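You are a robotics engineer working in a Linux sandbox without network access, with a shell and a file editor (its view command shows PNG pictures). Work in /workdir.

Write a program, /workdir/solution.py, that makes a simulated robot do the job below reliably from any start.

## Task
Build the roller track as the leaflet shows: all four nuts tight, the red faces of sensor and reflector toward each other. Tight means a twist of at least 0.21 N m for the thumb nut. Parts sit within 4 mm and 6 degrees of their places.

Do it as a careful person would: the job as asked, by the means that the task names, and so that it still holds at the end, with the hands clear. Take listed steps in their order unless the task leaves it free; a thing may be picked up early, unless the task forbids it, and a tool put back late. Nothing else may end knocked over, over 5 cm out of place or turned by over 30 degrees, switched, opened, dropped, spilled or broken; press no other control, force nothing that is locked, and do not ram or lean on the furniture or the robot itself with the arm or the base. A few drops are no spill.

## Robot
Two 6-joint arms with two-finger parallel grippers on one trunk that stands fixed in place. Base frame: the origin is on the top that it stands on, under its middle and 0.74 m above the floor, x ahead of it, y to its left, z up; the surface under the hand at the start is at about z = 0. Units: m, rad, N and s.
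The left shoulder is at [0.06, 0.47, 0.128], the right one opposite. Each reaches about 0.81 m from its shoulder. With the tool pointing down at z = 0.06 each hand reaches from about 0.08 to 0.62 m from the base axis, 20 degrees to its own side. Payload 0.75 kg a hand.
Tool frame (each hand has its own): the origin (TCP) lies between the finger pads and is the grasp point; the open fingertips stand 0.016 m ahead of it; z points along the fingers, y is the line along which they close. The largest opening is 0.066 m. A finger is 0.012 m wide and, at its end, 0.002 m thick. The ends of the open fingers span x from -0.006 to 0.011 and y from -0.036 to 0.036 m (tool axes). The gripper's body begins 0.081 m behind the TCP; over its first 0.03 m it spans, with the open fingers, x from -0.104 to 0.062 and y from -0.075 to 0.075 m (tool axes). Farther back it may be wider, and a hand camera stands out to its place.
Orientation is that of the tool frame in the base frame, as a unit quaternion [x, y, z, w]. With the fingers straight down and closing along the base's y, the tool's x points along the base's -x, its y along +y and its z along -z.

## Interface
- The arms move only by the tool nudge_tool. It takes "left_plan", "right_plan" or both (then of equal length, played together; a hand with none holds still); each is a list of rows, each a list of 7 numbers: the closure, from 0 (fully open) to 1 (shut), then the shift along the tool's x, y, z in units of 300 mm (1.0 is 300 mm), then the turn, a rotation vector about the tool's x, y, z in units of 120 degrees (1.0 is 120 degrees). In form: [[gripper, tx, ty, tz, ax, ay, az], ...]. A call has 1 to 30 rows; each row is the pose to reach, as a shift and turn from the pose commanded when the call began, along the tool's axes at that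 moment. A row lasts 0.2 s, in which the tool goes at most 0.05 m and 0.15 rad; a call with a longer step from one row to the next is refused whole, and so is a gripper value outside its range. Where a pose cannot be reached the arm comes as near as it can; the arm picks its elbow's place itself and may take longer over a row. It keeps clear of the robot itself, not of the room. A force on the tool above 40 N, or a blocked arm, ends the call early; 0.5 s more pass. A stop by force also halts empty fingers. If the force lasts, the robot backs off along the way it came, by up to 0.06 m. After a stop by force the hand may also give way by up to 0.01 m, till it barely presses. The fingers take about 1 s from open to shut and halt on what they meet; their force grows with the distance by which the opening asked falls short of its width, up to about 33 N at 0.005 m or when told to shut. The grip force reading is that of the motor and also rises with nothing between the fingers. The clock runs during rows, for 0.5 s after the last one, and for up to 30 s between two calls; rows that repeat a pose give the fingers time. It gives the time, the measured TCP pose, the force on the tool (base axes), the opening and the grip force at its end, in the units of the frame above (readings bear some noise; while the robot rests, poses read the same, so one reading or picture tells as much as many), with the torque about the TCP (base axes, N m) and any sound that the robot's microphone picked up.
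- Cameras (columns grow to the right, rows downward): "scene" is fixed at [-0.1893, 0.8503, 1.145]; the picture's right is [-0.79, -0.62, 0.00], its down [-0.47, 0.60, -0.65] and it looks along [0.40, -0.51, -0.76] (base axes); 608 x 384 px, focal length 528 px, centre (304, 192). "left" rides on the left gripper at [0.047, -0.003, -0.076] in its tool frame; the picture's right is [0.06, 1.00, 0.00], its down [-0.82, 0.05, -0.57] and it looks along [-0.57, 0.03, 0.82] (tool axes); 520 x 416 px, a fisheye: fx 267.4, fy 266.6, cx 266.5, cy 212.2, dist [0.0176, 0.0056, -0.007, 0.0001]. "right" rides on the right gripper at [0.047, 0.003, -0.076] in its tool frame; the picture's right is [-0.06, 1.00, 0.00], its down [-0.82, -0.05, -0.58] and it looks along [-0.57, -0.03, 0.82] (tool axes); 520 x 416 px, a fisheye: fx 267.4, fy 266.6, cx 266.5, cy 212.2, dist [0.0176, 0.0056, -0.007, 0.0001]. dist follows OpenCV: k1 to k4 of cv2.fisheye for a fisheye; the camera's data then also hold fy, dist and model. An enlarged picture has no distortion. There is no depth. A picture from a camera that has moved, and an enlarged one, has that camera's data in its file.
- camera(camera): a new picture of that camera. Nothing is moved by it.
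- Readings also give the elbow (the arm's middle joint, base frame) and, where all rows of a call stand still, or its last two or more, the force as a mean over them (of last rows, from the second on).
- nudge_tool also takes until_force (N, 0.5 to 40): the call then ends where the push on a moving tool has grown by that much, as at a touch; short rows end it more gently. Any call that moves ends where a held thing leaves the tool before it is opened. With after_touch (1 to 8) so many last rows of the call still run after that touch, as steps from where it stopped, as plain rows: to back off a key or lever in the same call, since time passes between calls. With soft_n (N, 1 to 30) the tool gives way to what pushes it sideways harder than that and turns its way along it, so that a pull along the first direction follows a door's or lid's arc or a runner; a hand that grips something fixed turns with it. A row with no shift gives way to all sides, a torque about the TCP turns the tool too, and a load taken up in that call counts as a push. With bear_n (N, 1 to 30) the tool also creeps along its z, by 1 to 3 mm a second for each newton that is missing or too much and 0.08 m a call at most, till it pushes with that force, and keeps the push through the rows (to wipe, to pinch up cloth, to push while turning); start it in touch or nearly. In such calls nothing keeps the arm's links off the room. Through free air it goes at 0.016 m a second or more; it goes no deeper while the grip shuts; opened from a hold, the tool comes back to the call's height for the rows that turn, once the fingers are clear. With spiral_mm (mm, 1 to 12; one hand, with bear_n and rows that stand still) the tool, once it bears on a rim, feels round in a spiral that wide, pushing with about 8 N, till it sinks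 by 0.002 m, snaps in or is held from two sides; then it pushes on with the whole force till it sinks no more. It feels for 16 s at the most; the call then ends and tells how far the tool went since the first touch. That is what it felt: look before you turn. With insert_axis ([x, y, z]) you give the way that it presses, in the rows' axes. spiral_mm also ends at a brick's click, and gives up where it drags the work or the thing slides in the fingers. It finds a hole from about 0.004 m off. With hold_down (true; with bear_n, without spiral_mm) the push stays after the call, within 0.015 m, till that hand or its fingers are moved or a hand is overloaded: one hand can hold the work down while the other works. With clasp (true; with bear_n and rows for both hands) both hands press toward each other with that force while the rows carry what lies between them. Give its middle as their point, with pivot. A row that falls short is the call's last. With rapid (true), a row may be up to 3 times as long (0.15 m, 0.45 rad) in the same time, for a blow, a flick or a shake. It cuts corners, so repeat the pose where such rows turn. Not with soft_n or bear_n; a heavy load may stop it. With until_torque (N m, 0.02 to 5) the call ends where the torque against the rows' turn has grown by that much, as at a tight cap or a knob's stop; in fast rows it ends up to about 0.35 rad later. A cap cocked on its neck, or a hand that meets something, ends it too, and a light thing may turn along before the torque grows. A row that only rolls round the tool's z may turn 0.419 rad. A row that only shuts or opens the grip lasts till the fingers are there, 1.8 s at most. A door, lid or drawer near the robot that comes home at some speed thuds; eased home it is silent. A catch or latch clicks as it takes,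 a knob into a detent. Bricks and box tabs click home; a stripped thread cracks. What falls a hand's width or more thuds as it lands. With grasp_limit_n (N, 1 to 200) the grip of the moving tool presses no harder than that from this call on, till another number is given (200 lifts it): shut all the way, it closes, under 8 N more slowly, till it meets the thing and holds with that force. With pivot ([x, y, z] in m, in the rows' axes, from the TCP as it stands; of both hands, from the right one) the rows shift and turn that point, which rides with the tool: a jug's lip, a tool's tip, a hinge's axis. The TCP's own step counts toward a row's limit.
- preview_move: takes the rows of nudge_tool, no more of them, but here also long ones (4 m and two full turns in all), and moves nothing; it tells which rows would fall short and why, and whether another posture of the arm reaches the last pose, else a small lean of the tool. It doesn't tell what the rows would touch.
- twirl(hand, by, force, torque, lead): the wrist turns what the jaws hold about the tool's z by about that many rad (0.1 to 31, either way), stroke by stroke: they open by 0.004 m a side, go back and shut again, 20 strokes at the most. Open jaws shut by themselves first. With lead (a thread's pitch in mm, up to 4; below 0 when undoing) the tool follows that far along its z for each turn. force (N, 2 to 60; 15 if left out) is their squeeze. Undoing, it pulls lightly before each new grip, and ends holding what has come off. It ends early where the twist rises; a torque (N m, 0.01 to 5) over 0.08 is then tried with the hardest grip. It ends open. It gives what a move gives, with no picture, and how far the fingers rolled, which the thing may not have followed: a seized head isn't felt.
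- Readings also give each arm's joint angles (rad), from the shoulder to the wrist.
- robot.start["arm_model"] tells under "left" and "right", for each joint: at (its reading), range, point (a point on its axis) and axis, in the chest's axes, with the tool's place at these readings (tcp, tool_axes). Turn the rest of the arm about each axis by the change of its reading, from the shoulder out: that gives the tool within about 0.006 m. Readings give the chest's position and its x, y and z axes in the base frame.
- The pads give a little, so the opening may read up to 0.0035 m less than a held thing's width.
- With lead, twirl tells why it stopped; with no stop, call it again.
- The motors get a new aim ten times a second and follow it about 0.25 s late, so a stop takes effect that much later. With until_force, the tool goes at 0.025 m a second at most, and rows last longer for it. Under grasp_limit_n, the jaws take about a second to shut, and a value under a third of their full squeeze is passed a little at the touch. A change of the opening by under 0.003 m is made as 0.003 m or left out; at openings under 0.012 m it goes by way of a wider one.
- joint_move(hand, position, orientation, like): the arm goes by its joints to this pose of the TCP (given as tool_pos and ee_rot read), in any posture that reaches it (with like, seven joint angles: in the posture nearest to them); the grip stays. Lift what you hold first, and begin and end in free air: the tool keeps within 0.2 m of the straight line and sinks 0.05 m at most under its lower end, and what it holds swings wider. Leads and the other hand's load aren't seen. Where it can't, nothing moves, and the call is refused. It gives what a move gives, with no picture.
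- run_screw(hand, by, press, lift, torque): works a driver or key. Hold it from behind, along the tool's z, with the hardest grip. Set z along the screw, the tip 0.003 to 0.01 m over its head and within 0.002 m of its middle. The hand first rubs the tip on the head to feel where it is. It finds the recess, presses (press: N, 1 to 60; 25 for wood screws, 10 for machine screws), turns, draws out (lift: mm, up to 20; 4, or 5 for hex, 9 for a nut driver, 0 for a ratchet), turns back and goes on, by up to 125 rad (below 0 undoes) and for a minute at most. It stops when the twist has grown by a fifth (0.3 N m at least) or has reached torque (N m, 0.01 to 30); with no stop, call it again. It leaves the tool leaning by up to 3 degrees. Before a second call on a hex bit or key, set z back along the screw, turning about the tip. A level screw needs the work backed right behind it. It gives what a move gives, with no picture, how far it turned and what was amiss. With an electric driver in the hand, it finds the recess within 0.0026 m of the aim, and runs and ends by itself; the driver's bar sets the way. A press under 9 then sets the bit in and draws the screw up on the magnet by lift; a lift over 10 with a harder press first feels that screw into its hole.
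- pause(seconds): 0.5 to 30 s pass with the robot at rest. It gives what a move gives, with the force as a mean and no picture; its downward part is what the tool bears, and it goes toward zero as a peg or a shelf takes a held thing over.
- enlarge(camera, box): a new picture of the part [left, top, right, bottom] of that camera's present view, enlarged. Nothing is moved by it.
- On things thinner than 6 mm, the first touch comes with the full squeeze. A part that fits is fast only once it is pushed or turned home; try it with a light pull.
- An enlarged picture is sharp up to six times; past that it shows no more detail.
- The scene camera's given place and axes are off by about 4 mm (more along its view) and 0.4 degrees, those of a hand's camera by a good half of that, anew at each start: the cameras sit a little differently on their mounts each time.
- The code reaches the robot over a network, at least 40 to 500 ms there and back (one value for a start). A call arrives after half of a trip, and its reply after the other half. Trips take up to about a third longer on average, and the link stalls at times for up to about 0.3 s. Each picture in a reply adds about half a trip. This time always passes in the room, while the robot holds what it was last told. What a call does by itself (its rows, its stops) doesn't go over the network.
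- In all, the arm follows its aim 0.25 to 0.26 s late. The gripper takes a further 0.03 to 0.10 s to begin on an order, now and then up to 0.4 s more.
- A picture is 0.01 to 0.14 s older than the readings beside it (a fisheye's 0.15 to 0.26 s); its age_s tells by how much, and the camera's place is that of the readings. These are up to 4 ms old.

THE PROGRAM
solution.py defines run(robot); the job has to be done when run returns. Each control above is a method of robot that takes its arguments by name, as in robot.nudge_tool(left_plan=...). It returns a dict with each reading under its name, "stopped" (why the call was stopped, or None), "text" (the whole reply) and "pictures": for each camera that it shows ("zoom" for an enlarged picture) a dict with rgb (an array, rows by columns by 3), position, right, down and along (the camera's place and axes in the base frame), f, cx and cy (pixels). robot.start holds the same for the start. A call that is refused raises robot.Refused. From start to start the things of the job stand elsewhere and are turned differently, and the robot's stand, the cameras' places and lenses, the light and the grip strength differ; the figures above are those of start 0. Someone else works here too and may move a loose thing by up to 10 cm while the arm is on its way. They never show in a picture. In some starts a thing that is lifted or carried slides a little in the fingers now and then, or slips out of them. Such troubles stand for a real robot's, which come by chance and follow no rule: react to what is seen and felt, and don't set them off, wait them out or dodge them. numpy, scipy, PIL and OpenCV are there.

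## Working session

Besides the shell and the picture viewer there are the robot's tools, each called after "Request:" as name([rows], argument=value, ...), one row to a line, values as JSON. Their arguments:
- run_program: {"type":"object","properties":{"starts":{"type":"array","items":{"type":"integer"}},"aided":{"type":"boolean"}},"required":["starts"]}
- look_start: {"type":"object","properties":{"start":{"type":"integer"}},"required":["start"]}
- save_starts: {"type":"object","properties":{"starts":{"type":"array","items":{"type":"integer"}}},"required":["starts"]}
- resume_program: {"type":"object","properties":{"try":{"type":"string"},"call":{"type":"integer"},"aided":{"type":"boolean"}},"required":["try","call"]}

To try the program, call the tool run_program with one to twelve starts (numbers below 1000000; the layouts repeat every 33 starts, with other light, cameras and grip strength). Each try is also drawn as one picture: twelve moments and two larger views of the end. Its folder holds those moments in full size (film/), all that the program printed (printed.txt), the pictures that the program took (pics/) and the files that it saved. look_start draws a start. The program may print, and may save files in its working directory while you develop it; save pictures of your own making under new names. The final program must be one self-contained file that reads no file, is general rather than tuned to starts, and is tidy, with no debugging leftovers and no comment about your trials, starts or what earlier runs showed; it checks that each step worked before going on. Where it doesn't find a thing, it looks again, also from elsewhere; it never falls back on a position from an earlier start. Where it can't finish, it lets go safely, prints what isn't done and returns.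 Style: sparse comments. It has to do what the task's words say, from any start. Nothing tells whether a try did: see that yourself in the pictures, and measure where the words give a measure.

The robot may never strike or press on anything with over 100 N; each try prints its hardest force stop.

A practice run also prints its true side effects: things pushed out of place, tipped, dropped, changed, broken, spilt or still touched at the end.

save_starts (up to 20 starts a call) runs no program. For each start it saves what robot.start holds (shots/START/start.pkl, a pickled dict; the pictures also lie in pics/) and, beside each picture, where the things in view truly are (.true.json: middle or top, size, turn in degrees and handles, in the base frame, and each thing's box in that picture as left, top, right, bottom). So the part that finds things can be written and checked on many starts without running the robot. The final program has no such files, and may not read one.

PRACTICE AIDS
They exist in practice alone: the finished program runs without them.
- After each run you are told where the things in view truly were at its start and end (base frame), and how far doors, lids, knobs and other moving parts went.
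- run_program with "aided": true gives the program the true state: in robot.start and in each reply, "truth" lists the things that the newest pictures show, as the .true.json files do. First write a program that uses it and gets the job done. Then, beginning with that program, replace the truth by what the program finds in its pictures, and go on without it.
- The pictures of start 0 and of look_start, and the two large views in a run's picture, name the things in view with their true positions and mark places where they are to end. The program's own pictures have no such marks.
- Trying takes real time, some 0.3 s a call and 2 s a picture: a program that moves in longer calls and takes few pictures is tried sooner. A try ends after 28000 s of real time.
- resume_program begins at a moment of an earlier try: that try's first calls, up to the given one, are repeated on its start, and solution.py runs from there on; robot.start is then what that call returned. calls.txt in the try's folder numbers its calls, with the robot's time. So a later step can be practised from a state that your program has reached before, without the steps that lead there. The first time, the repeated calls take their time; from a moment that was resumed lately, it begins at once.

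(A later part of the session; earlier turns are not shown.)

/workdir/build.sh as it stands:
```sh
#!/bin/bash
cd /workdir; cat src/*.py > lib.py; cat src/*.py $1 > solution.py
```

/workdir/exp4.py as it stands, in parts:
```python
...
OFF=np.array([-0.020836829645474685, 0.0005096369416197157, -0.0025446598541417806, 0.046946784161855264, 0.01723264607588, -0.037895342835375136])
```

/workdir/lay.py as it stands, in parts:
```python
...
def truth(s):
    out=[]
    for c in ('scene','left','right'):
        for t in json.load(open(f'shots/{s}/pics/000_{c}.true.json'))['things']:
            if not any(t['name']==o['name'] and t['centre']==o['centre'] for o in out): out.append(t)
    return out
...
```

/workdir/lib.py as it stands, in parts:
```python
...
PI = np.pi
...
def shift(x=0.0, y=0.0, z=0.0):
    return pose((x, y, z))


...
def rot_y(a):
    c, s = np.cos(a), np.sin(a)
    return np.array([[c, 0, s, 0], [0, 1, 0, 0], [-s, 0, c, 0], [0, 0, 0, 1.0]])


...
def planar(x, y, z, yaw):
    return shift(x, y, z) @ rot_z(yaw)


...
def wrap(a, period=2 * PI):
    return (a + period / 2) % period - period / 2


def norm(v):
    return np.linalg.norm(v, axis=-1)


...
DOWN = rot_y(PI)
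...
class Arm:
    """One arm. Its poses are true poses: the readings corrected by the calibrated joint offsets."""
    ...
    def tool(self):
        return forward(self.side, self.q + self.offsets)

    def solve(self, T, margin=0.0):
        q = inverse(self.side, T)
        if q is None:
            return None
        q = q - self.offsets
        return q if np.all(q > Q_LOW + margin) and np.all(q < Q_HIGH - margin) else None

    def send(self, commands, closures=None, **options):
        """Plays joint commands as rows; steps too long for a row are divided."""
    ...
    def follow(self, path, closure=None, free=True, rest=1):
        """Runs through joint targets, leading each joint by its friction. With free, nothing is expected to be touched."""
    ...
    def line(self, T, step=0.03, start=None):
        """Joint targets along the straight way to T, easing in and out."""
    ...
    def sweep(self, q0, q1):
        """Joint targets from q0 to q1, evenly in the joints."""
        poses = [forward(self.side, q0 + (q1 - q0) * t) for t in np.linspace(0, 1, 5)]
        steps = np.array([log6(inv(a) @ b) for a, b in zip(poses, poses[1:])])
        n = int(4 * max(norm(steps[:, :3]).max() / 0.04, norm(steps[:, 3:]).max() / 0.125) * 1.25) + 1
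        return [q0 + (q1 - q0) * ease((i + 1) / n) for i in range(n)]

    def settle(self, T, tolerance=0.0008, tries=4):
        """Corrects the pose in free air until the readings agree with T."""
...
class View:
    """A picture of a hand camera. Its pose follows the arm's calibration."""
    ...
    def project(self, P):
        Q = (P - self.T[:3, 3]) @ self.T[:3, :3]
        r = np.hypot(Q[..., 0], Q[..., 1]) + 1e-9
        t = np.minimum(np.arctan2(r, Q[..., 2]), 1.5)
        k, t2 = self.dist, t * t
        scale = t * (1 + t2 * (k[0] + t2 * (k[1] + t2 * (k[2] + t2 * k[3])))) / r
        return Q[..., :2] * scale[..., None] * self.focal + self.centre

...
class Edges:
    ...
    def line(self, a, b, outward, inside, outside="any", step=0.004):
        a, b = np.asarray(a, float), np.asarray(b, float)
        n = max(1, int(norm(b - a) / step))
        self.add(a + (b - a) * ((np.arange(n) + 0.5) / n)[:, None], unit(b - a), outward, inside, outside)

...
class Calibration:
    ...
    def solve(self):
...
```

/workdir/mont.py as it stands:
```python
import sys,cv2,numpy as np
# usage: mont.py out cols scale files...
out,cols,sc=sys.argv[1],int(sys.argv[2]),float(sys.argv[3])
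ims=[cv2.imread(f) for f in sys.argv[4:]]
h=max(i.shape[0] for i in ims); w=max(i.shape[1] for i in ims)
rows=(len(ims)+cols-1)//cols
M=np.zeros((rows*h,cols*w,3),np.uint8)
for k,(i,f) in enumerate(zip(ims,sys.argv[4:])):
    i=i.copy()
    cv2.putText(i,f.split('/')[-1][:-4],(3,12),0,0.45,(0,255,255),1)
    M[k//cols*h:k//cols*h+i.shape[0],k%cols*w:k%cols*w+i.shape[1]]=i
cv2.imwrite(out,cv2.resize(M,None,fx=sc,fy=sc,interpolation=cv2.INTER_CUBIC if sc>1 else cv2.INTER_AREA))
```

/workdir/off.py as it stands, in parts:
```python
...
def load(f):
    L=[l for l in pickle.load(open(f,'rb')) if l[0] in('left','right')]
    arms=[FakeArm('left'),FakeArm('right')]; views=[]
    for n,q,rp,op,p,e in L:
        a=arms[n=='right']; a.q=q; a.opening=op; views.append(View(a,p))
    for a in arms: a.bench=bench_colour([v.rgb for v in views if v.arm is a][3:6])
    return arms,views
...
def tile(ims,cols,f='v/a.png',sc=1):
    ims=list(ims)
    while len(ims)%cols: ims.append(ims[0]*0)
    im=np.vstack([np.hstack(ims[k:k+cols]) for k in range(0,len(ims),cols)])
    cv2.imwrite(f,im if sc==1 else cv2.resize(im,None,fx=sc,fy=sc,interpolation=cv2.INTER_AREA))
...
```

View /workdir/v/a.png

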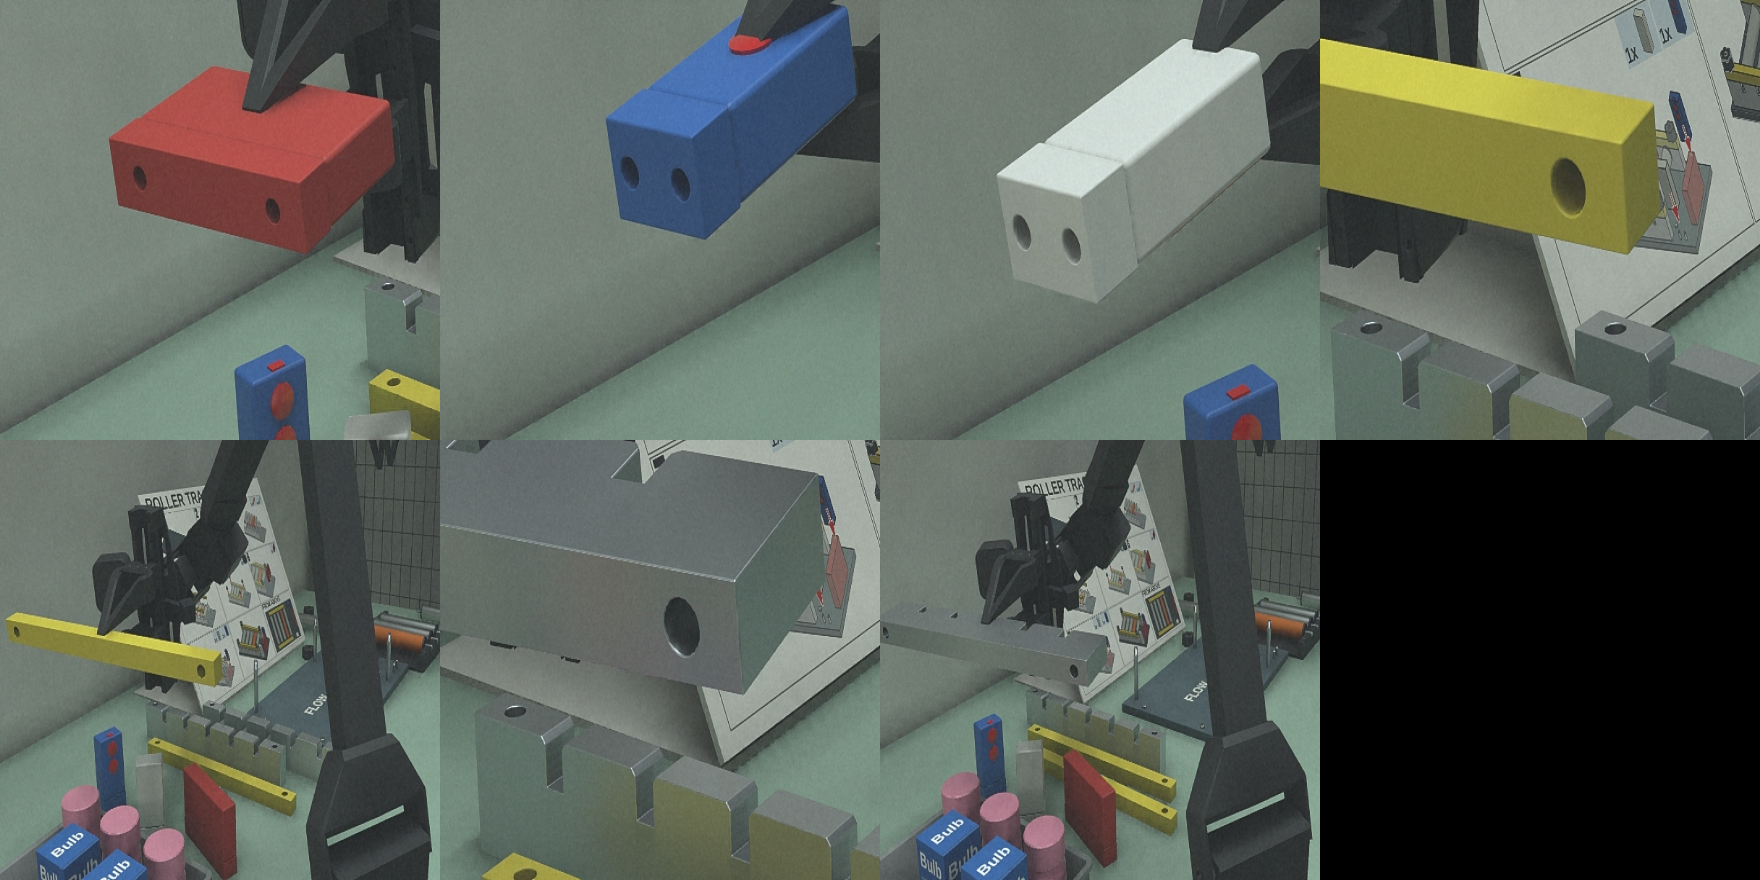

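View /workdir/v/b.png

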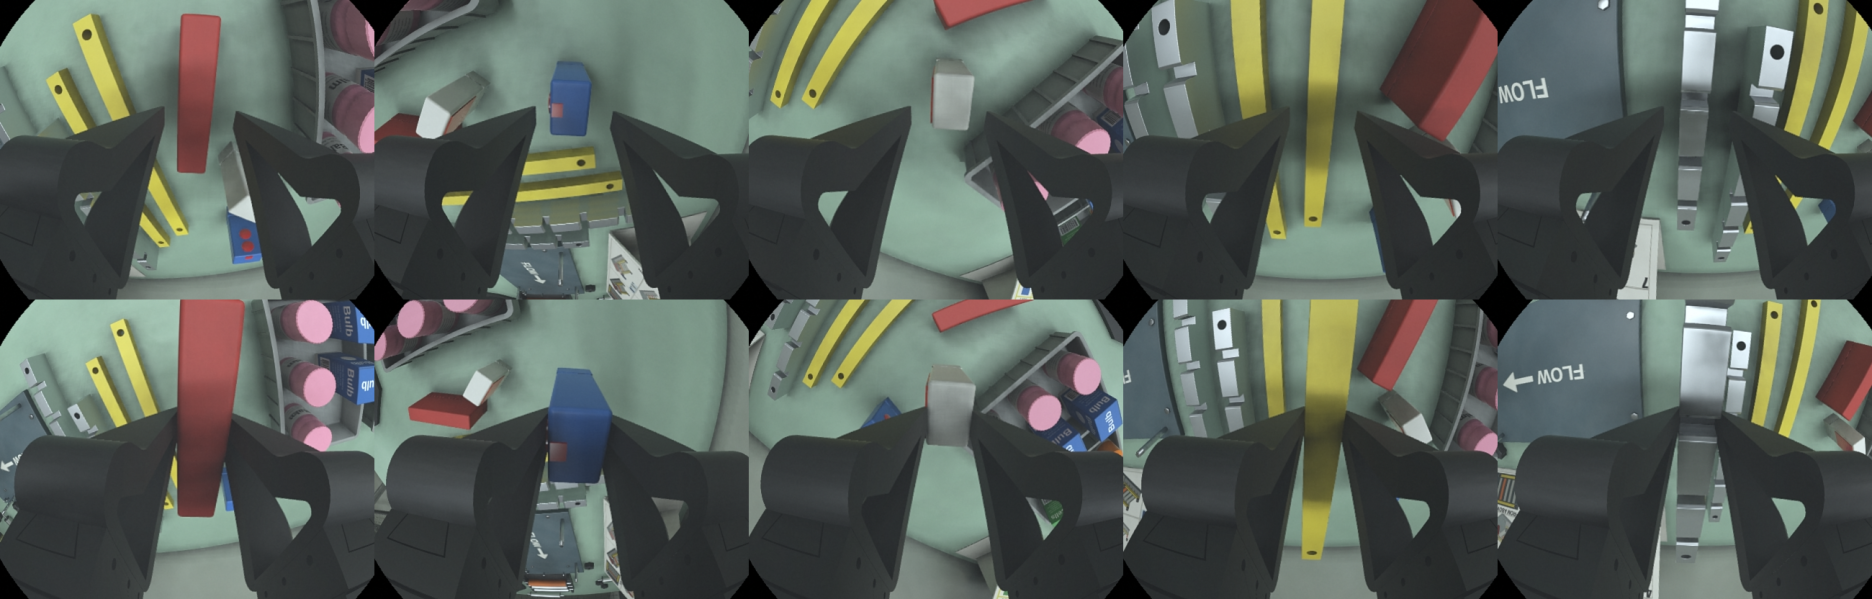

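```bash
cd /workdir && python3 - <<'E'
import glob,cv2,numpy as np,json
from off import tile
f=sorted(glob.glob('runs/014_start6/pics/*left.png'))[1:]
tile([cv2.imread(f[k])[:300,110:410] for k in (1,2,4,5,7,8,10,11,13,14)],5,'v/b.png',1)
E
ls runs/014_start6/; sed -n 50,90p runs/014_start6/calls.txt | tr '\n' ';'; python3 mont.py v/a.png 4 0.75 runs/014_start6/film/0[1-8]*
```

```text
calls.txt
film
film.png
pics
printed.txt
solution.py
50 83.8 s nudge_tool;51 85.4 s nudge_tool;52 86.5 s nudge_tool;53 87.7 s nudge_tool;54 88.9 s nudge_tool;55 90.1 s nudge_tool;56 90.2 s camera;57 92.0 s nudge_tool;58 93.2 s nudge_tool;59 94.5 s nudge_tool;60 95.7 s nudge_tool;61 97.0 s nudge_tool;62 99.4 s nudge_tool;63 99.5 s camera;64 101.1 s nudge_tool;65 105.3 s nudge_tool;66 105.4 s enlarge;67 105.5 s camera;68 109.7 s nudge_tool;69 112.1 s nudge_tool;70 113.3 s nudge_tool;71 114.5 s nudge_tool;72 115.6 s nudge_tool;73 116.8 s nudge_tool;74 118.4 s nudge_tool;75 120.2 s nudge_tool;76 122.2 s nudge_tool;77 124.8 s nudge_tool;78 126.4 s nudge_tool;79 127.6 s nudge_tool;80 128.7 s nudge_tool;81 129.9 s nudge_tool;82 131.1 s nudge_tool;83 131.2 s camera;84 133.0 s nudge_tool;85 134.2 s nudge_tool;86 135.6 s nudge_tool;87 137.9 s nudge_tool;88 138.0 s camera;89 139.6 s nudge_tool;90 143.6 s nudge_tool;
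```

View /workdir/v/b.png

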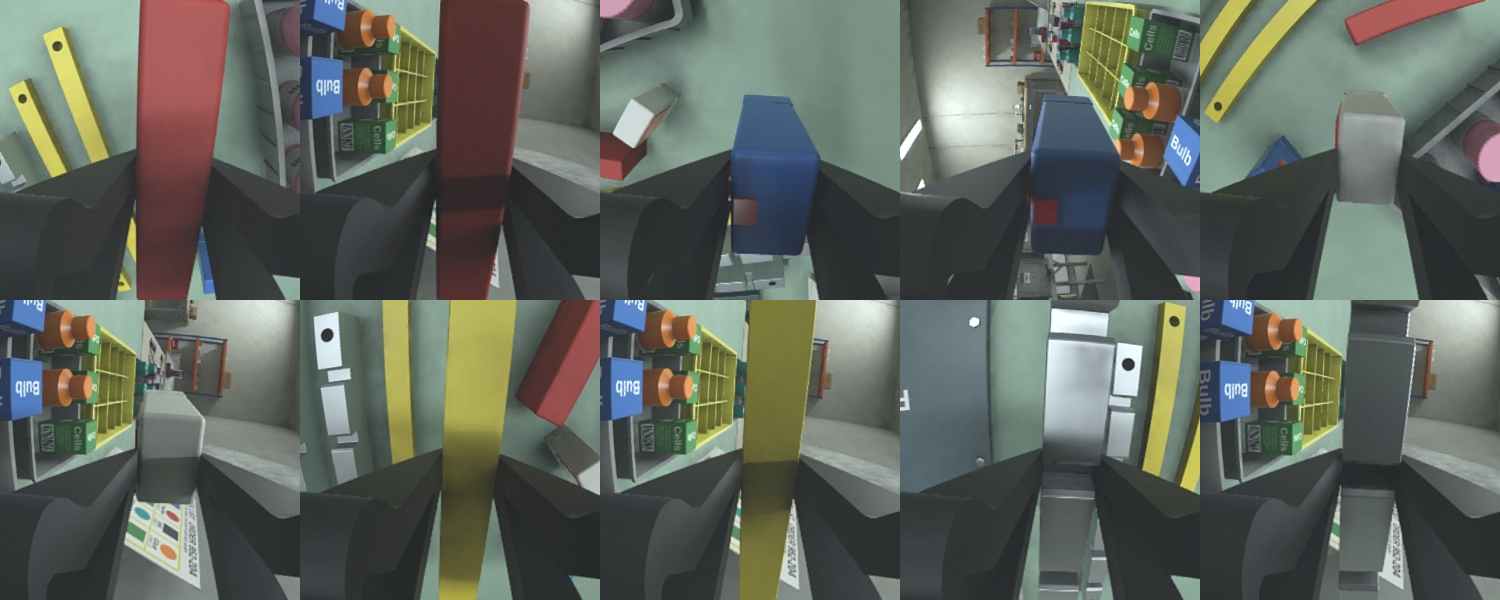

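```bash
cd /workdir && df -h . | tail -1
cat > spy.py <<'E'
import pickle as _pickle, time as _time
class Spy:
    def __init__(s,robot):
        s.robot=robot; s.start=robot.start; s.Refused=robot.Refused; s.log=[]
    def __getattr__(s,name):
        if name.startswith('_'): raise AttributeError(name)
        f=getattr(s.robot,name)
        def call(**kw):
            r=f(**kw)
            s.log.append((name,kw,{k:v for k,v in r.items() if k!='pictures'},{c:{k:v for k,v in p.items() if k!='rgb'} for c,p in (r.get('pictures') or {}).items()}))
            if r.get('stopped'): print('  !call',len(s.log),name,str(r['stopped'])[:110])
            return r
        return call
    def dump(s): _pickle.dump(s.log,open('calls.pkl','wb'))
E
cat > exp5.py <<'E'
def hover(x, y, z, yaw=0.0, tilt=0.0):
    return planar(x, y, z, yaw) @ DOWN @ rot_y(-tilt)
TIP=np.array([.004,0,.016])
def run(robot):
    robot=Spy(robot)
    L,R=Arm(robot,'left'),Arm(robot,'right'); L.offsets,R.offsets=OFF
    def go(a,T,cl=None): a.follow(a.sweep(a.q,a.solve(T)),closure=cl,rest=2)
    def zoom(a,P,h):
        v=View(a,robot.camera(camera=a.name)['pictures'][a.name]); c=np.clip(v.project(np.array(P)),h,[520-h,416-h])
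        robot.enlarge(camera=a.name,box=[int(c[0]-h),int(c[1]-h),int(c[0]+h),int(c[1]+h)])
    a=L
    for k in range(2):
      for name,x,y,yaw,ztip,w in (('refl',.403,.379,-139,.045,.022),):
        yaw=wrap(np.radians(yaw)+.5,PI)-.5
        G=hover(x,y,ztip,yaw)@shift(*-TIP)
        go(a,shift(z=.12)@G,1-(w+.016)/.066)
        a.follow(a.line(shift(z=.04)@G)); a.settle(shift(z=.04)@G)
        a.follow(a.line(G,.012)); robot.camera(camera='left')
        a.send([a.command]*2,[1,1]); robot.camera(camera='left')
        a.follow(a.line(shift(z=.12)@G,.02)); robot.camera(camera='left')
        a.follow(a.line(shift(z=.03)@G)); a.send(a.line(shift(z=-.004)@G,.005),until_force=12); print(a.tool[2,3]-G[2,3])
        cl=1-(w+.016)/.066
        a.send([a.command]*3,[cl]*3); a.follow(a.line(shift(z=.12)@G))
    a=R
    go(a,hover(.46,-.222,.09)); zoom(a,[.477,-.222,.009],45)
    go(a,hover(.36,-.222,.075)); zoom(a,[.477,-.222,.009],45)
    go(a,hover(.3,-.3,.12)); zoom(a,[.3,-.4,.02],150); zoom(a,[.39,-.33,.02],70)
    go(a,hover(.25,-.615,.1,np.radians(-8))); zoom(a,[.31,-.626,.014],50)
    go(a,hover(.3,-.3,.13,PI/2+.5)); go(a,hover(.42,-.16,.16,np.radians(90)));  zoom(a,[.52,-.2,.02],110)
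    robot.dump()
E
python3 - <<'E'
from off import *
arms,views,C=pickle.load(open('v/cal.pkl','rb'))[6]
open('exp5.py','a').write('OFF=np.array(%r)\n'%[a.offsets.tolist() for a in arms])
E
./build.sh "spy.py exp5.py"
```

```text
/dev/vda        252G  2.8G   79G   4% /
```

Request:
run_program(starts=[6])

```text
start 6: the program ran to its end; ended at 60 s after 48 calls; force stops 0; side effects: none; picture: runs/015_start6/film.png
truly, at the start (base frame, m): slotted rail middle [0.354, 0.154, 0.02], turned 0.0 degrees; guide strip middle [0.402, 0.242, 0.008], turned 1.0 degrees; slotted rail middle [0.444, 0.203, 0.02], turned -179.0 degrees; guide strip middle [0.372, 0.287, 0.008], turned -1.0 degrees; plain roller middle [0.3, -0.452, 0.024], turned -93.0 degrees; plain roller middle [0.232, -0.615, 0.014], turned 82.0 degrees; plain roller middle [0.595, -0.376, 0.014], turned -87.0 degrees; brake roller middle [0.305, -0.356, 0.024], turned -93.0 degrees; plain roller middle [0.302, -0.404, 0.024], turned -93.0 degrees; light sensor middle [0.497, 0.369, 0.038], turned -102.0 degrees; reflector middle [0.403, 0.379, 0.038], turned -139.0 degrees; end stop middle [0.316, 0.357, 0.031], turned 71.0 degrees; thumb nut middle [0.607, -0.469, 0.009], turned -127.0 degrees; thumb nut middle [0.477, -0.222, 0.009], turned -97.0 degrees; thumb nut middle [0.507, -0.441, 0.009], turned -5.0 degrees; roller cradle middle [0.302, -0.404, 0.014], turned -93.0 degrees
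truly, at the end (base frame, m): slotted rail middle [0.354, 0.154, 0.02], turned 0.0 degrees; guide strip middle [0.402, 0.242, 0.008], turned 1.0 degrees; slotted rail middle [0.444, 0.203, 0.02], turned -179.0 degrees; guide strip middle [0.372, 0.287, 0.008], turned -1.0 degrees; plain roller middle [0.3, -0.452, 0.024], turned -93.0 degrees; plain roller middle [0.232, -0.615, 0.014], turned 82.0 degrees; plain roller middle [0.595, -0.376, 0.014], turned -87.0 degrees; brake roller middle [0.305, -0.356, 0.024], turned -93.0 degrees; plain roller middle [0.302, -0.404, 0.024], turned -93.0 degrees; light sensor middle [0.497, 0.369, 0.038], turned -102.0 degrees; reflector middle [0.399, 0.378, 0.038], turned -139.0 degrees; end stop middle [0.316, 0.357, 0.031], turned 71.0 degrees; thumb nut middle [0.607, -0.469, 0.009], turned -127.0 degrees; thumb nut middle [0.477, -0.222, 0.009], turned -97.0 degrees; thumb nut middle [0.529, -0.507, 0.009], turned 78.0 degrees; thumb nut middle [0.507, -0.441, 0.009], turned -5.0 degrees
-0.00258278756082736
  !call 28 nudge_tool stopped in row 9 (left hand): the force on the tool changed by as much as was asked; the commanded pose now li
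0.0015049256264172695
```

```bash
cd /workdir && python3 - <<'E'
import glob,cv2,numpy as np,pickle
from off import tile
f=sorted(glob.glob('runs/015_start6/pics/*.png'))
l=[x for x in f if 'left' in x][1:]
tile([cv2.imread(x)[30:290,130:400] for x in l],6,'v/b.png',1)
tile([np.clip(255*(cv2.imread(x)/230.)**.7,0,255).astype('u1') for x in f if 'zoom' in x],3)
L=pickle.load(open('runs/015_start6/calls.pkl','rb')); print(L[27][2]['text'])
E
```

```text
time_s: 37.5
left_tool_pos: [0.4067, 0.3819, 0.0622]
left_ee_rot: [-0.348, 0.937, 0.014, 0.016]
left_contact_force: [-4.0, 1.6, -1.0]
left_moment: [-0.12, -0.34, 0.01]
left_opening: 0.0211
left_gripper_force: 19.8
left_joint angles: [0.272, 0.134, 0.0, 1.981, -0.049, 1.018, 1.007]
left_elbow: [0.1562, 0.4433, 0.4171]
right_tool_pos: [0.293, -0.1976, 0.3104]
right_ee_rot: [-0.002, 1.0, -0.003, -0.004]
right_contact_force: [0.7, 0.5, 0.3]
right_moment: [-0.02, -0.04, -0.02]
right_opening: 0.066
right_gripper_force: 0.1
right_joint angles: [0.862, 0.044, 0.0, 1.239, 0.003, 1.868, 0.857]
right_elbow: [0.1071, -0.415, 0.4248]
left joints allow a turn about the tool's z of: [4.014, -1.92]
chest position: [0.0, -0.0, 0.128]
chest axes: [[1.0, 0.0, 0.0], [0.0, 1.0, 0.0], [0.0, 0.0, 1.0]]
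stopped in row 9 (left hand): the force on the tool changed by as much as was asked; the commanded pose now lies on the row's line, as far along as the tool got
```

View /workdir/v/b.png

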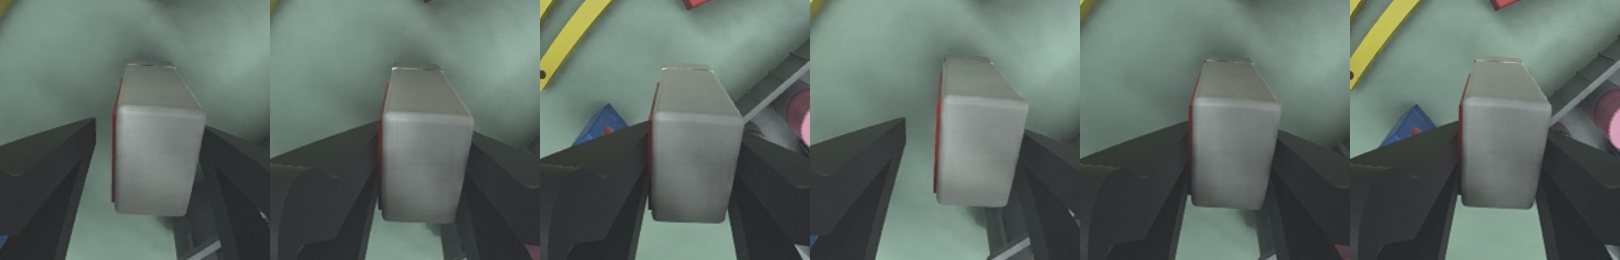

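View /workdir/v/a.png

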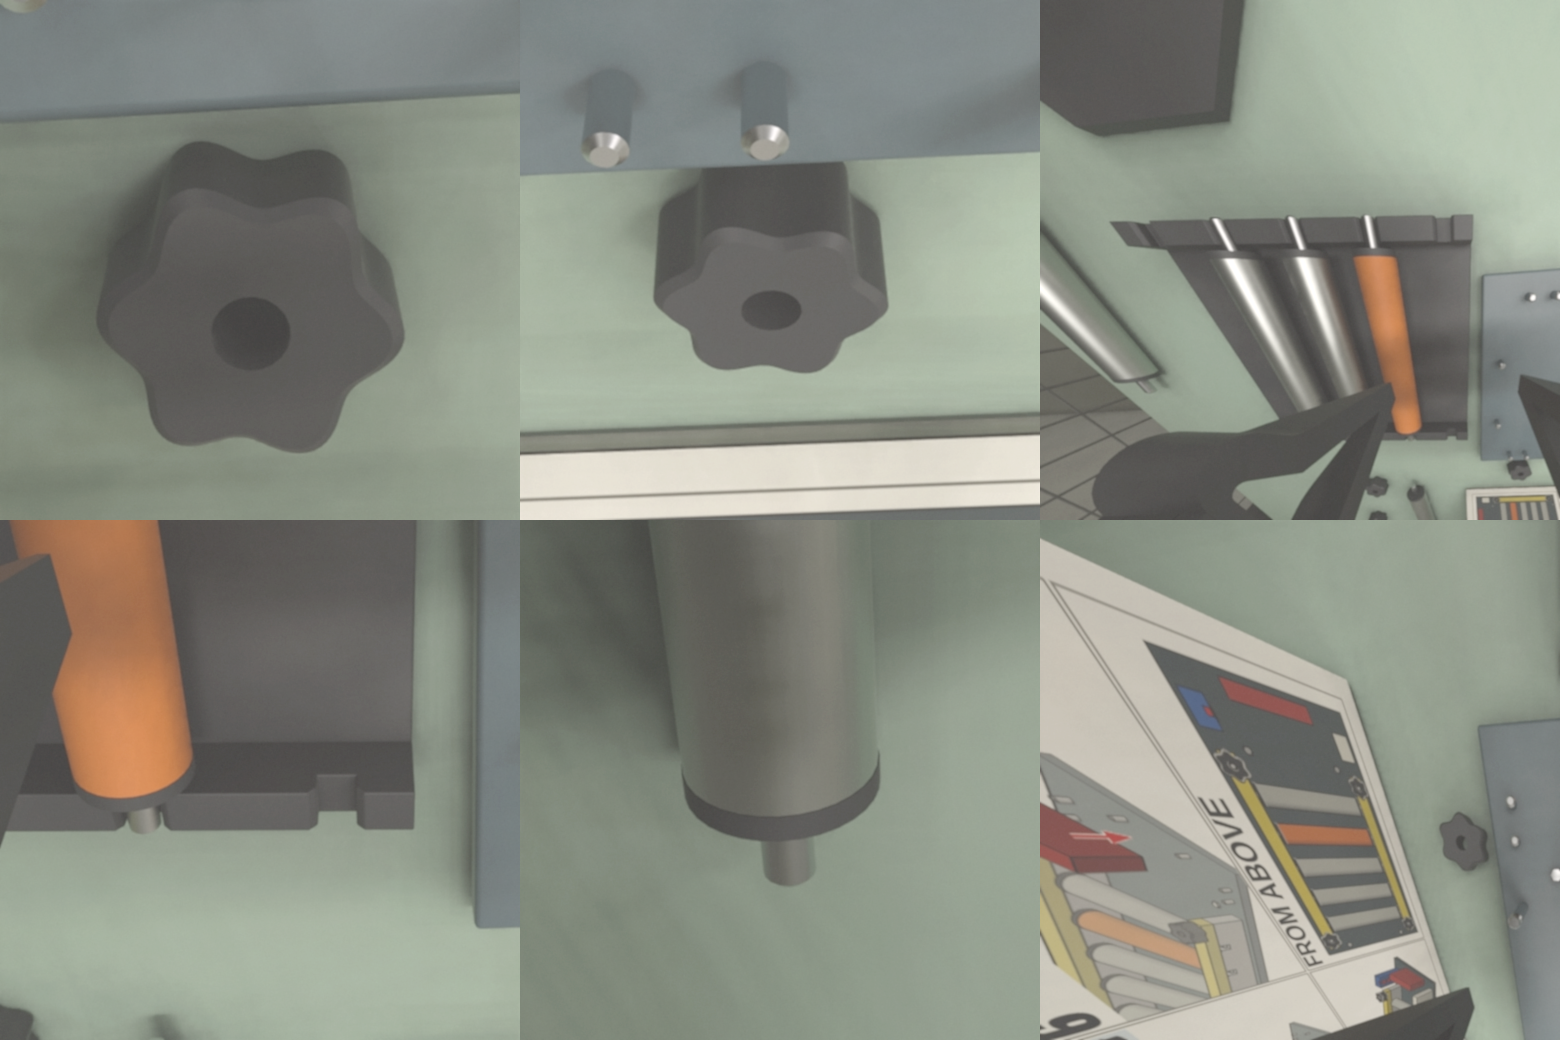

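```bash
cd /workdir
cat > t8.py <<'E'
from off import *
import collections
rows=[];gaps=[];other=collections.defaultdict(list)
def rect(t):
    c=np.array(t['centre'][:2]);a=np.radians(t['yaw']);R=np.array([[np.cos(a),-np.sin(a)],[np.sin(a),np.cos(a)]])
    q=np.array([[1,1],[1,-1],[-1,-1],[-1,1]])*np.array(t['size'][:2])/2@R.T+c
    return np.concatenate([np.linspace(a,b,60) for a,b in zip(q,np.roll(q,-1,0))])
K=('slotted rail','guide strip','plain roller','brake roller','light sensor','reflector','end stop','thumb nut')
for s in range(32):
    T=truth(s); P=[t for t in T if t['name'] in K]
    if len(P)<16: print('start',s,'only',len(P),end='; ')
    for t in T:
        if t['name'] not in K: other[t['name']].append((s,t['centre'],t['size'],t['yaw']))
    for t in P:
        d=[np.hypot(t['centre'][0]-.06,t['centre'][1]-y) for y in (.47,-.47)]
        rows.append((min(d),s,t['name'],t['centre'],t['yaw'],t['foot_top_z']))
    for a,b in itertools.combinations(P,2):
        g=norm(rect(a)[:,None]-rect(b)[None]).min(); gaps.append((round(g,3),s,a['name'][-6:],b['name'][-6:]))
rows.sort(reverse=True); print()
for r in rows[:22]+rows[-5:]: print(round(r[0],3),*r[1:5])
print([g for g in sorted(gaps) if g[2:]!=('roller','roller')][:16]); print([g for g in sorted(gaps) if g[2:]==('roller','roller')][:8])
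print([(r[1],r[2][-6:],r[3][2]) for r in rows if ('roller' in r[2] and r[3][2] not in (.014,.024,.026)) or ('roller' not in r[2] and r[5][0]!=0)])
for k,v in other.items(): print(k,len(v),v[:2] if k!='leaflet' else v)
E
python3 t8.py
```

```text
start 0 only 15; start 6 only 15; start 12 only 14; start 19 only 15; 
0.761 9 reflector [0.698, 0.056, 0.038] 49.0
0.693 7 reflector [0.637, 0.087, 0.038] -22.0
0.656 5 reflector [0.657, 0.197, 0.038] 87.0
0.653 24 thumb nut [0.68, -0.266, 0.009] 129.0
0.644 19 reflector [0.641, 0.192, 0.038] 41.0
0.637 14 light sensor [0.658, 0.251, 0.038] 174.0
0.633 20 thumb nut [0.675, -0.322, 0.009] 106.0
0.621 10 reflector [0.629, 0.22, 0.038] -176.0
0.619 13 thumb nut [0.639, -0.251, 0.009] 174.0
0.617 29 thumb nut [0.675, -0.415, 0.009] -72.0
0.609 8 thumb nut [0.634, -0.268, 0.009] -71.0
0.608 3 thumb nut [0.477, -0.027, 0.009] 25.0
0.607 19 thumb nut [0.66, -0.378, 0.009] -31.0
0.605 13 thumb nut [0.645, -0.314, 0.009] -169.0
0.603 24 thumb nut [0.658, -0.391, 0.009] -115.0
0.603 24 thumb nut [0.482, -0.039, 0.009] 147.0
0.597 13 guide strip [0.651, 0.384, 0.008] 106.0
0.596 5 thumb nut [0.65, -0.555, 0.009] 57.0
0.595 25 guide strip [0.624, 0.282, 0.008] -74.0
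0.593 28 thumb nut [0.603, -0.232, 0.009] 63.0
0.591 2 thumb nut [0.609, -0.251, 0.009] -8.0
0.589 22 end stop [0.647, 0.52, 0.031] -59.0
0.166 31 end stop [0.224, 0.442, 0.031] -88.0
0.163 8 end stop [0.223, 0.472, 0.031] -78.0
0.163 9 thumb nut [0.206, -0.398, 0.009] -106.0
0.153 12 thumb nut [0.203, -0.523, 0.009] -110.0
0.142 22 reflector [0.168, 0.562, 0.038] -92.0
[(np.float64(0.0), 31, 'roller', 'mb nut'), (np.float64(0.003), 12, ' strip', 'lector'), (np.float64(0.011), 12, ' strip', 'lector'), (np.float64(0.012), 3, 'd rail', 'sensor'), (np.float64(0.015), 0, 'd rail', 'd rail'), (np.float64(0.015), 18, ' strip', 'd stop'), (np.float64(0.015), 31, ' strip', ' strip'), (np.float64(0.017), 1, ' strip', 'd rail'), (np.float64(0.017), 3, ' strip', 'lector'), (np.float64(0.017), 12, 'roller', 'mb nut'), (np.float64(0.017), 15, ' strip', 'd rail'), (np.float64(0.017), 20, 'd rail', ' strip'), (np.float64(0.017), 24, ' strip', 'd rail'), (np.float64(0.017), 26, ' strip', ' strip'), (np.float64(0.018), 3, 'mb nut', 'mb nut'), (np.float64(0.018), 11, 'd rail', 'lector')]
[(np.float64(0.002), 3, 'roller', 'roller'), (np.float64(0.006), 17, 'roller', 'roller'), (np.float64(0.014), 9, 'roller', 'roller'), (np.float64(0.019), 2, 'roller', 'roller'), (np.float64(0.019), 8, 'roller', 'roller'), (np.float64(0.019), 20, 'roller', 'roller'), (np.float64(0.019), 22, 'roller', 'roller'), (np.float64(0.02), 0, 'roller', 'roller')]
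[(17, 'roller', 0.02), (2, 'roller', 0.025), (22, 'roller', 0.02), (8, 'roller', 0.02), (3, 'roller', 0.02), (23, 'roller', 0.02), (3, 'roller', 0.017), (26, 'roller', 0.015), (24, 'roller', 0.018), (21, 'roller', 0.018)]
roller cradle 3 [(0, [0.266, -0.302, 0.014], [0.23, 0.19, 0.027], -96.0), (6, [0.302, -0.404, 0.014], [0.23, 0.19, 0.027], -93.0)]
leaflet 2 [(12, [0.608, -0.071, 0.133], [0.42, 0.193, 0.265], -91.0), (19, [0.611, -0.087, 0.133], [0.42, 0.193, 0.265], -88.0)]
```

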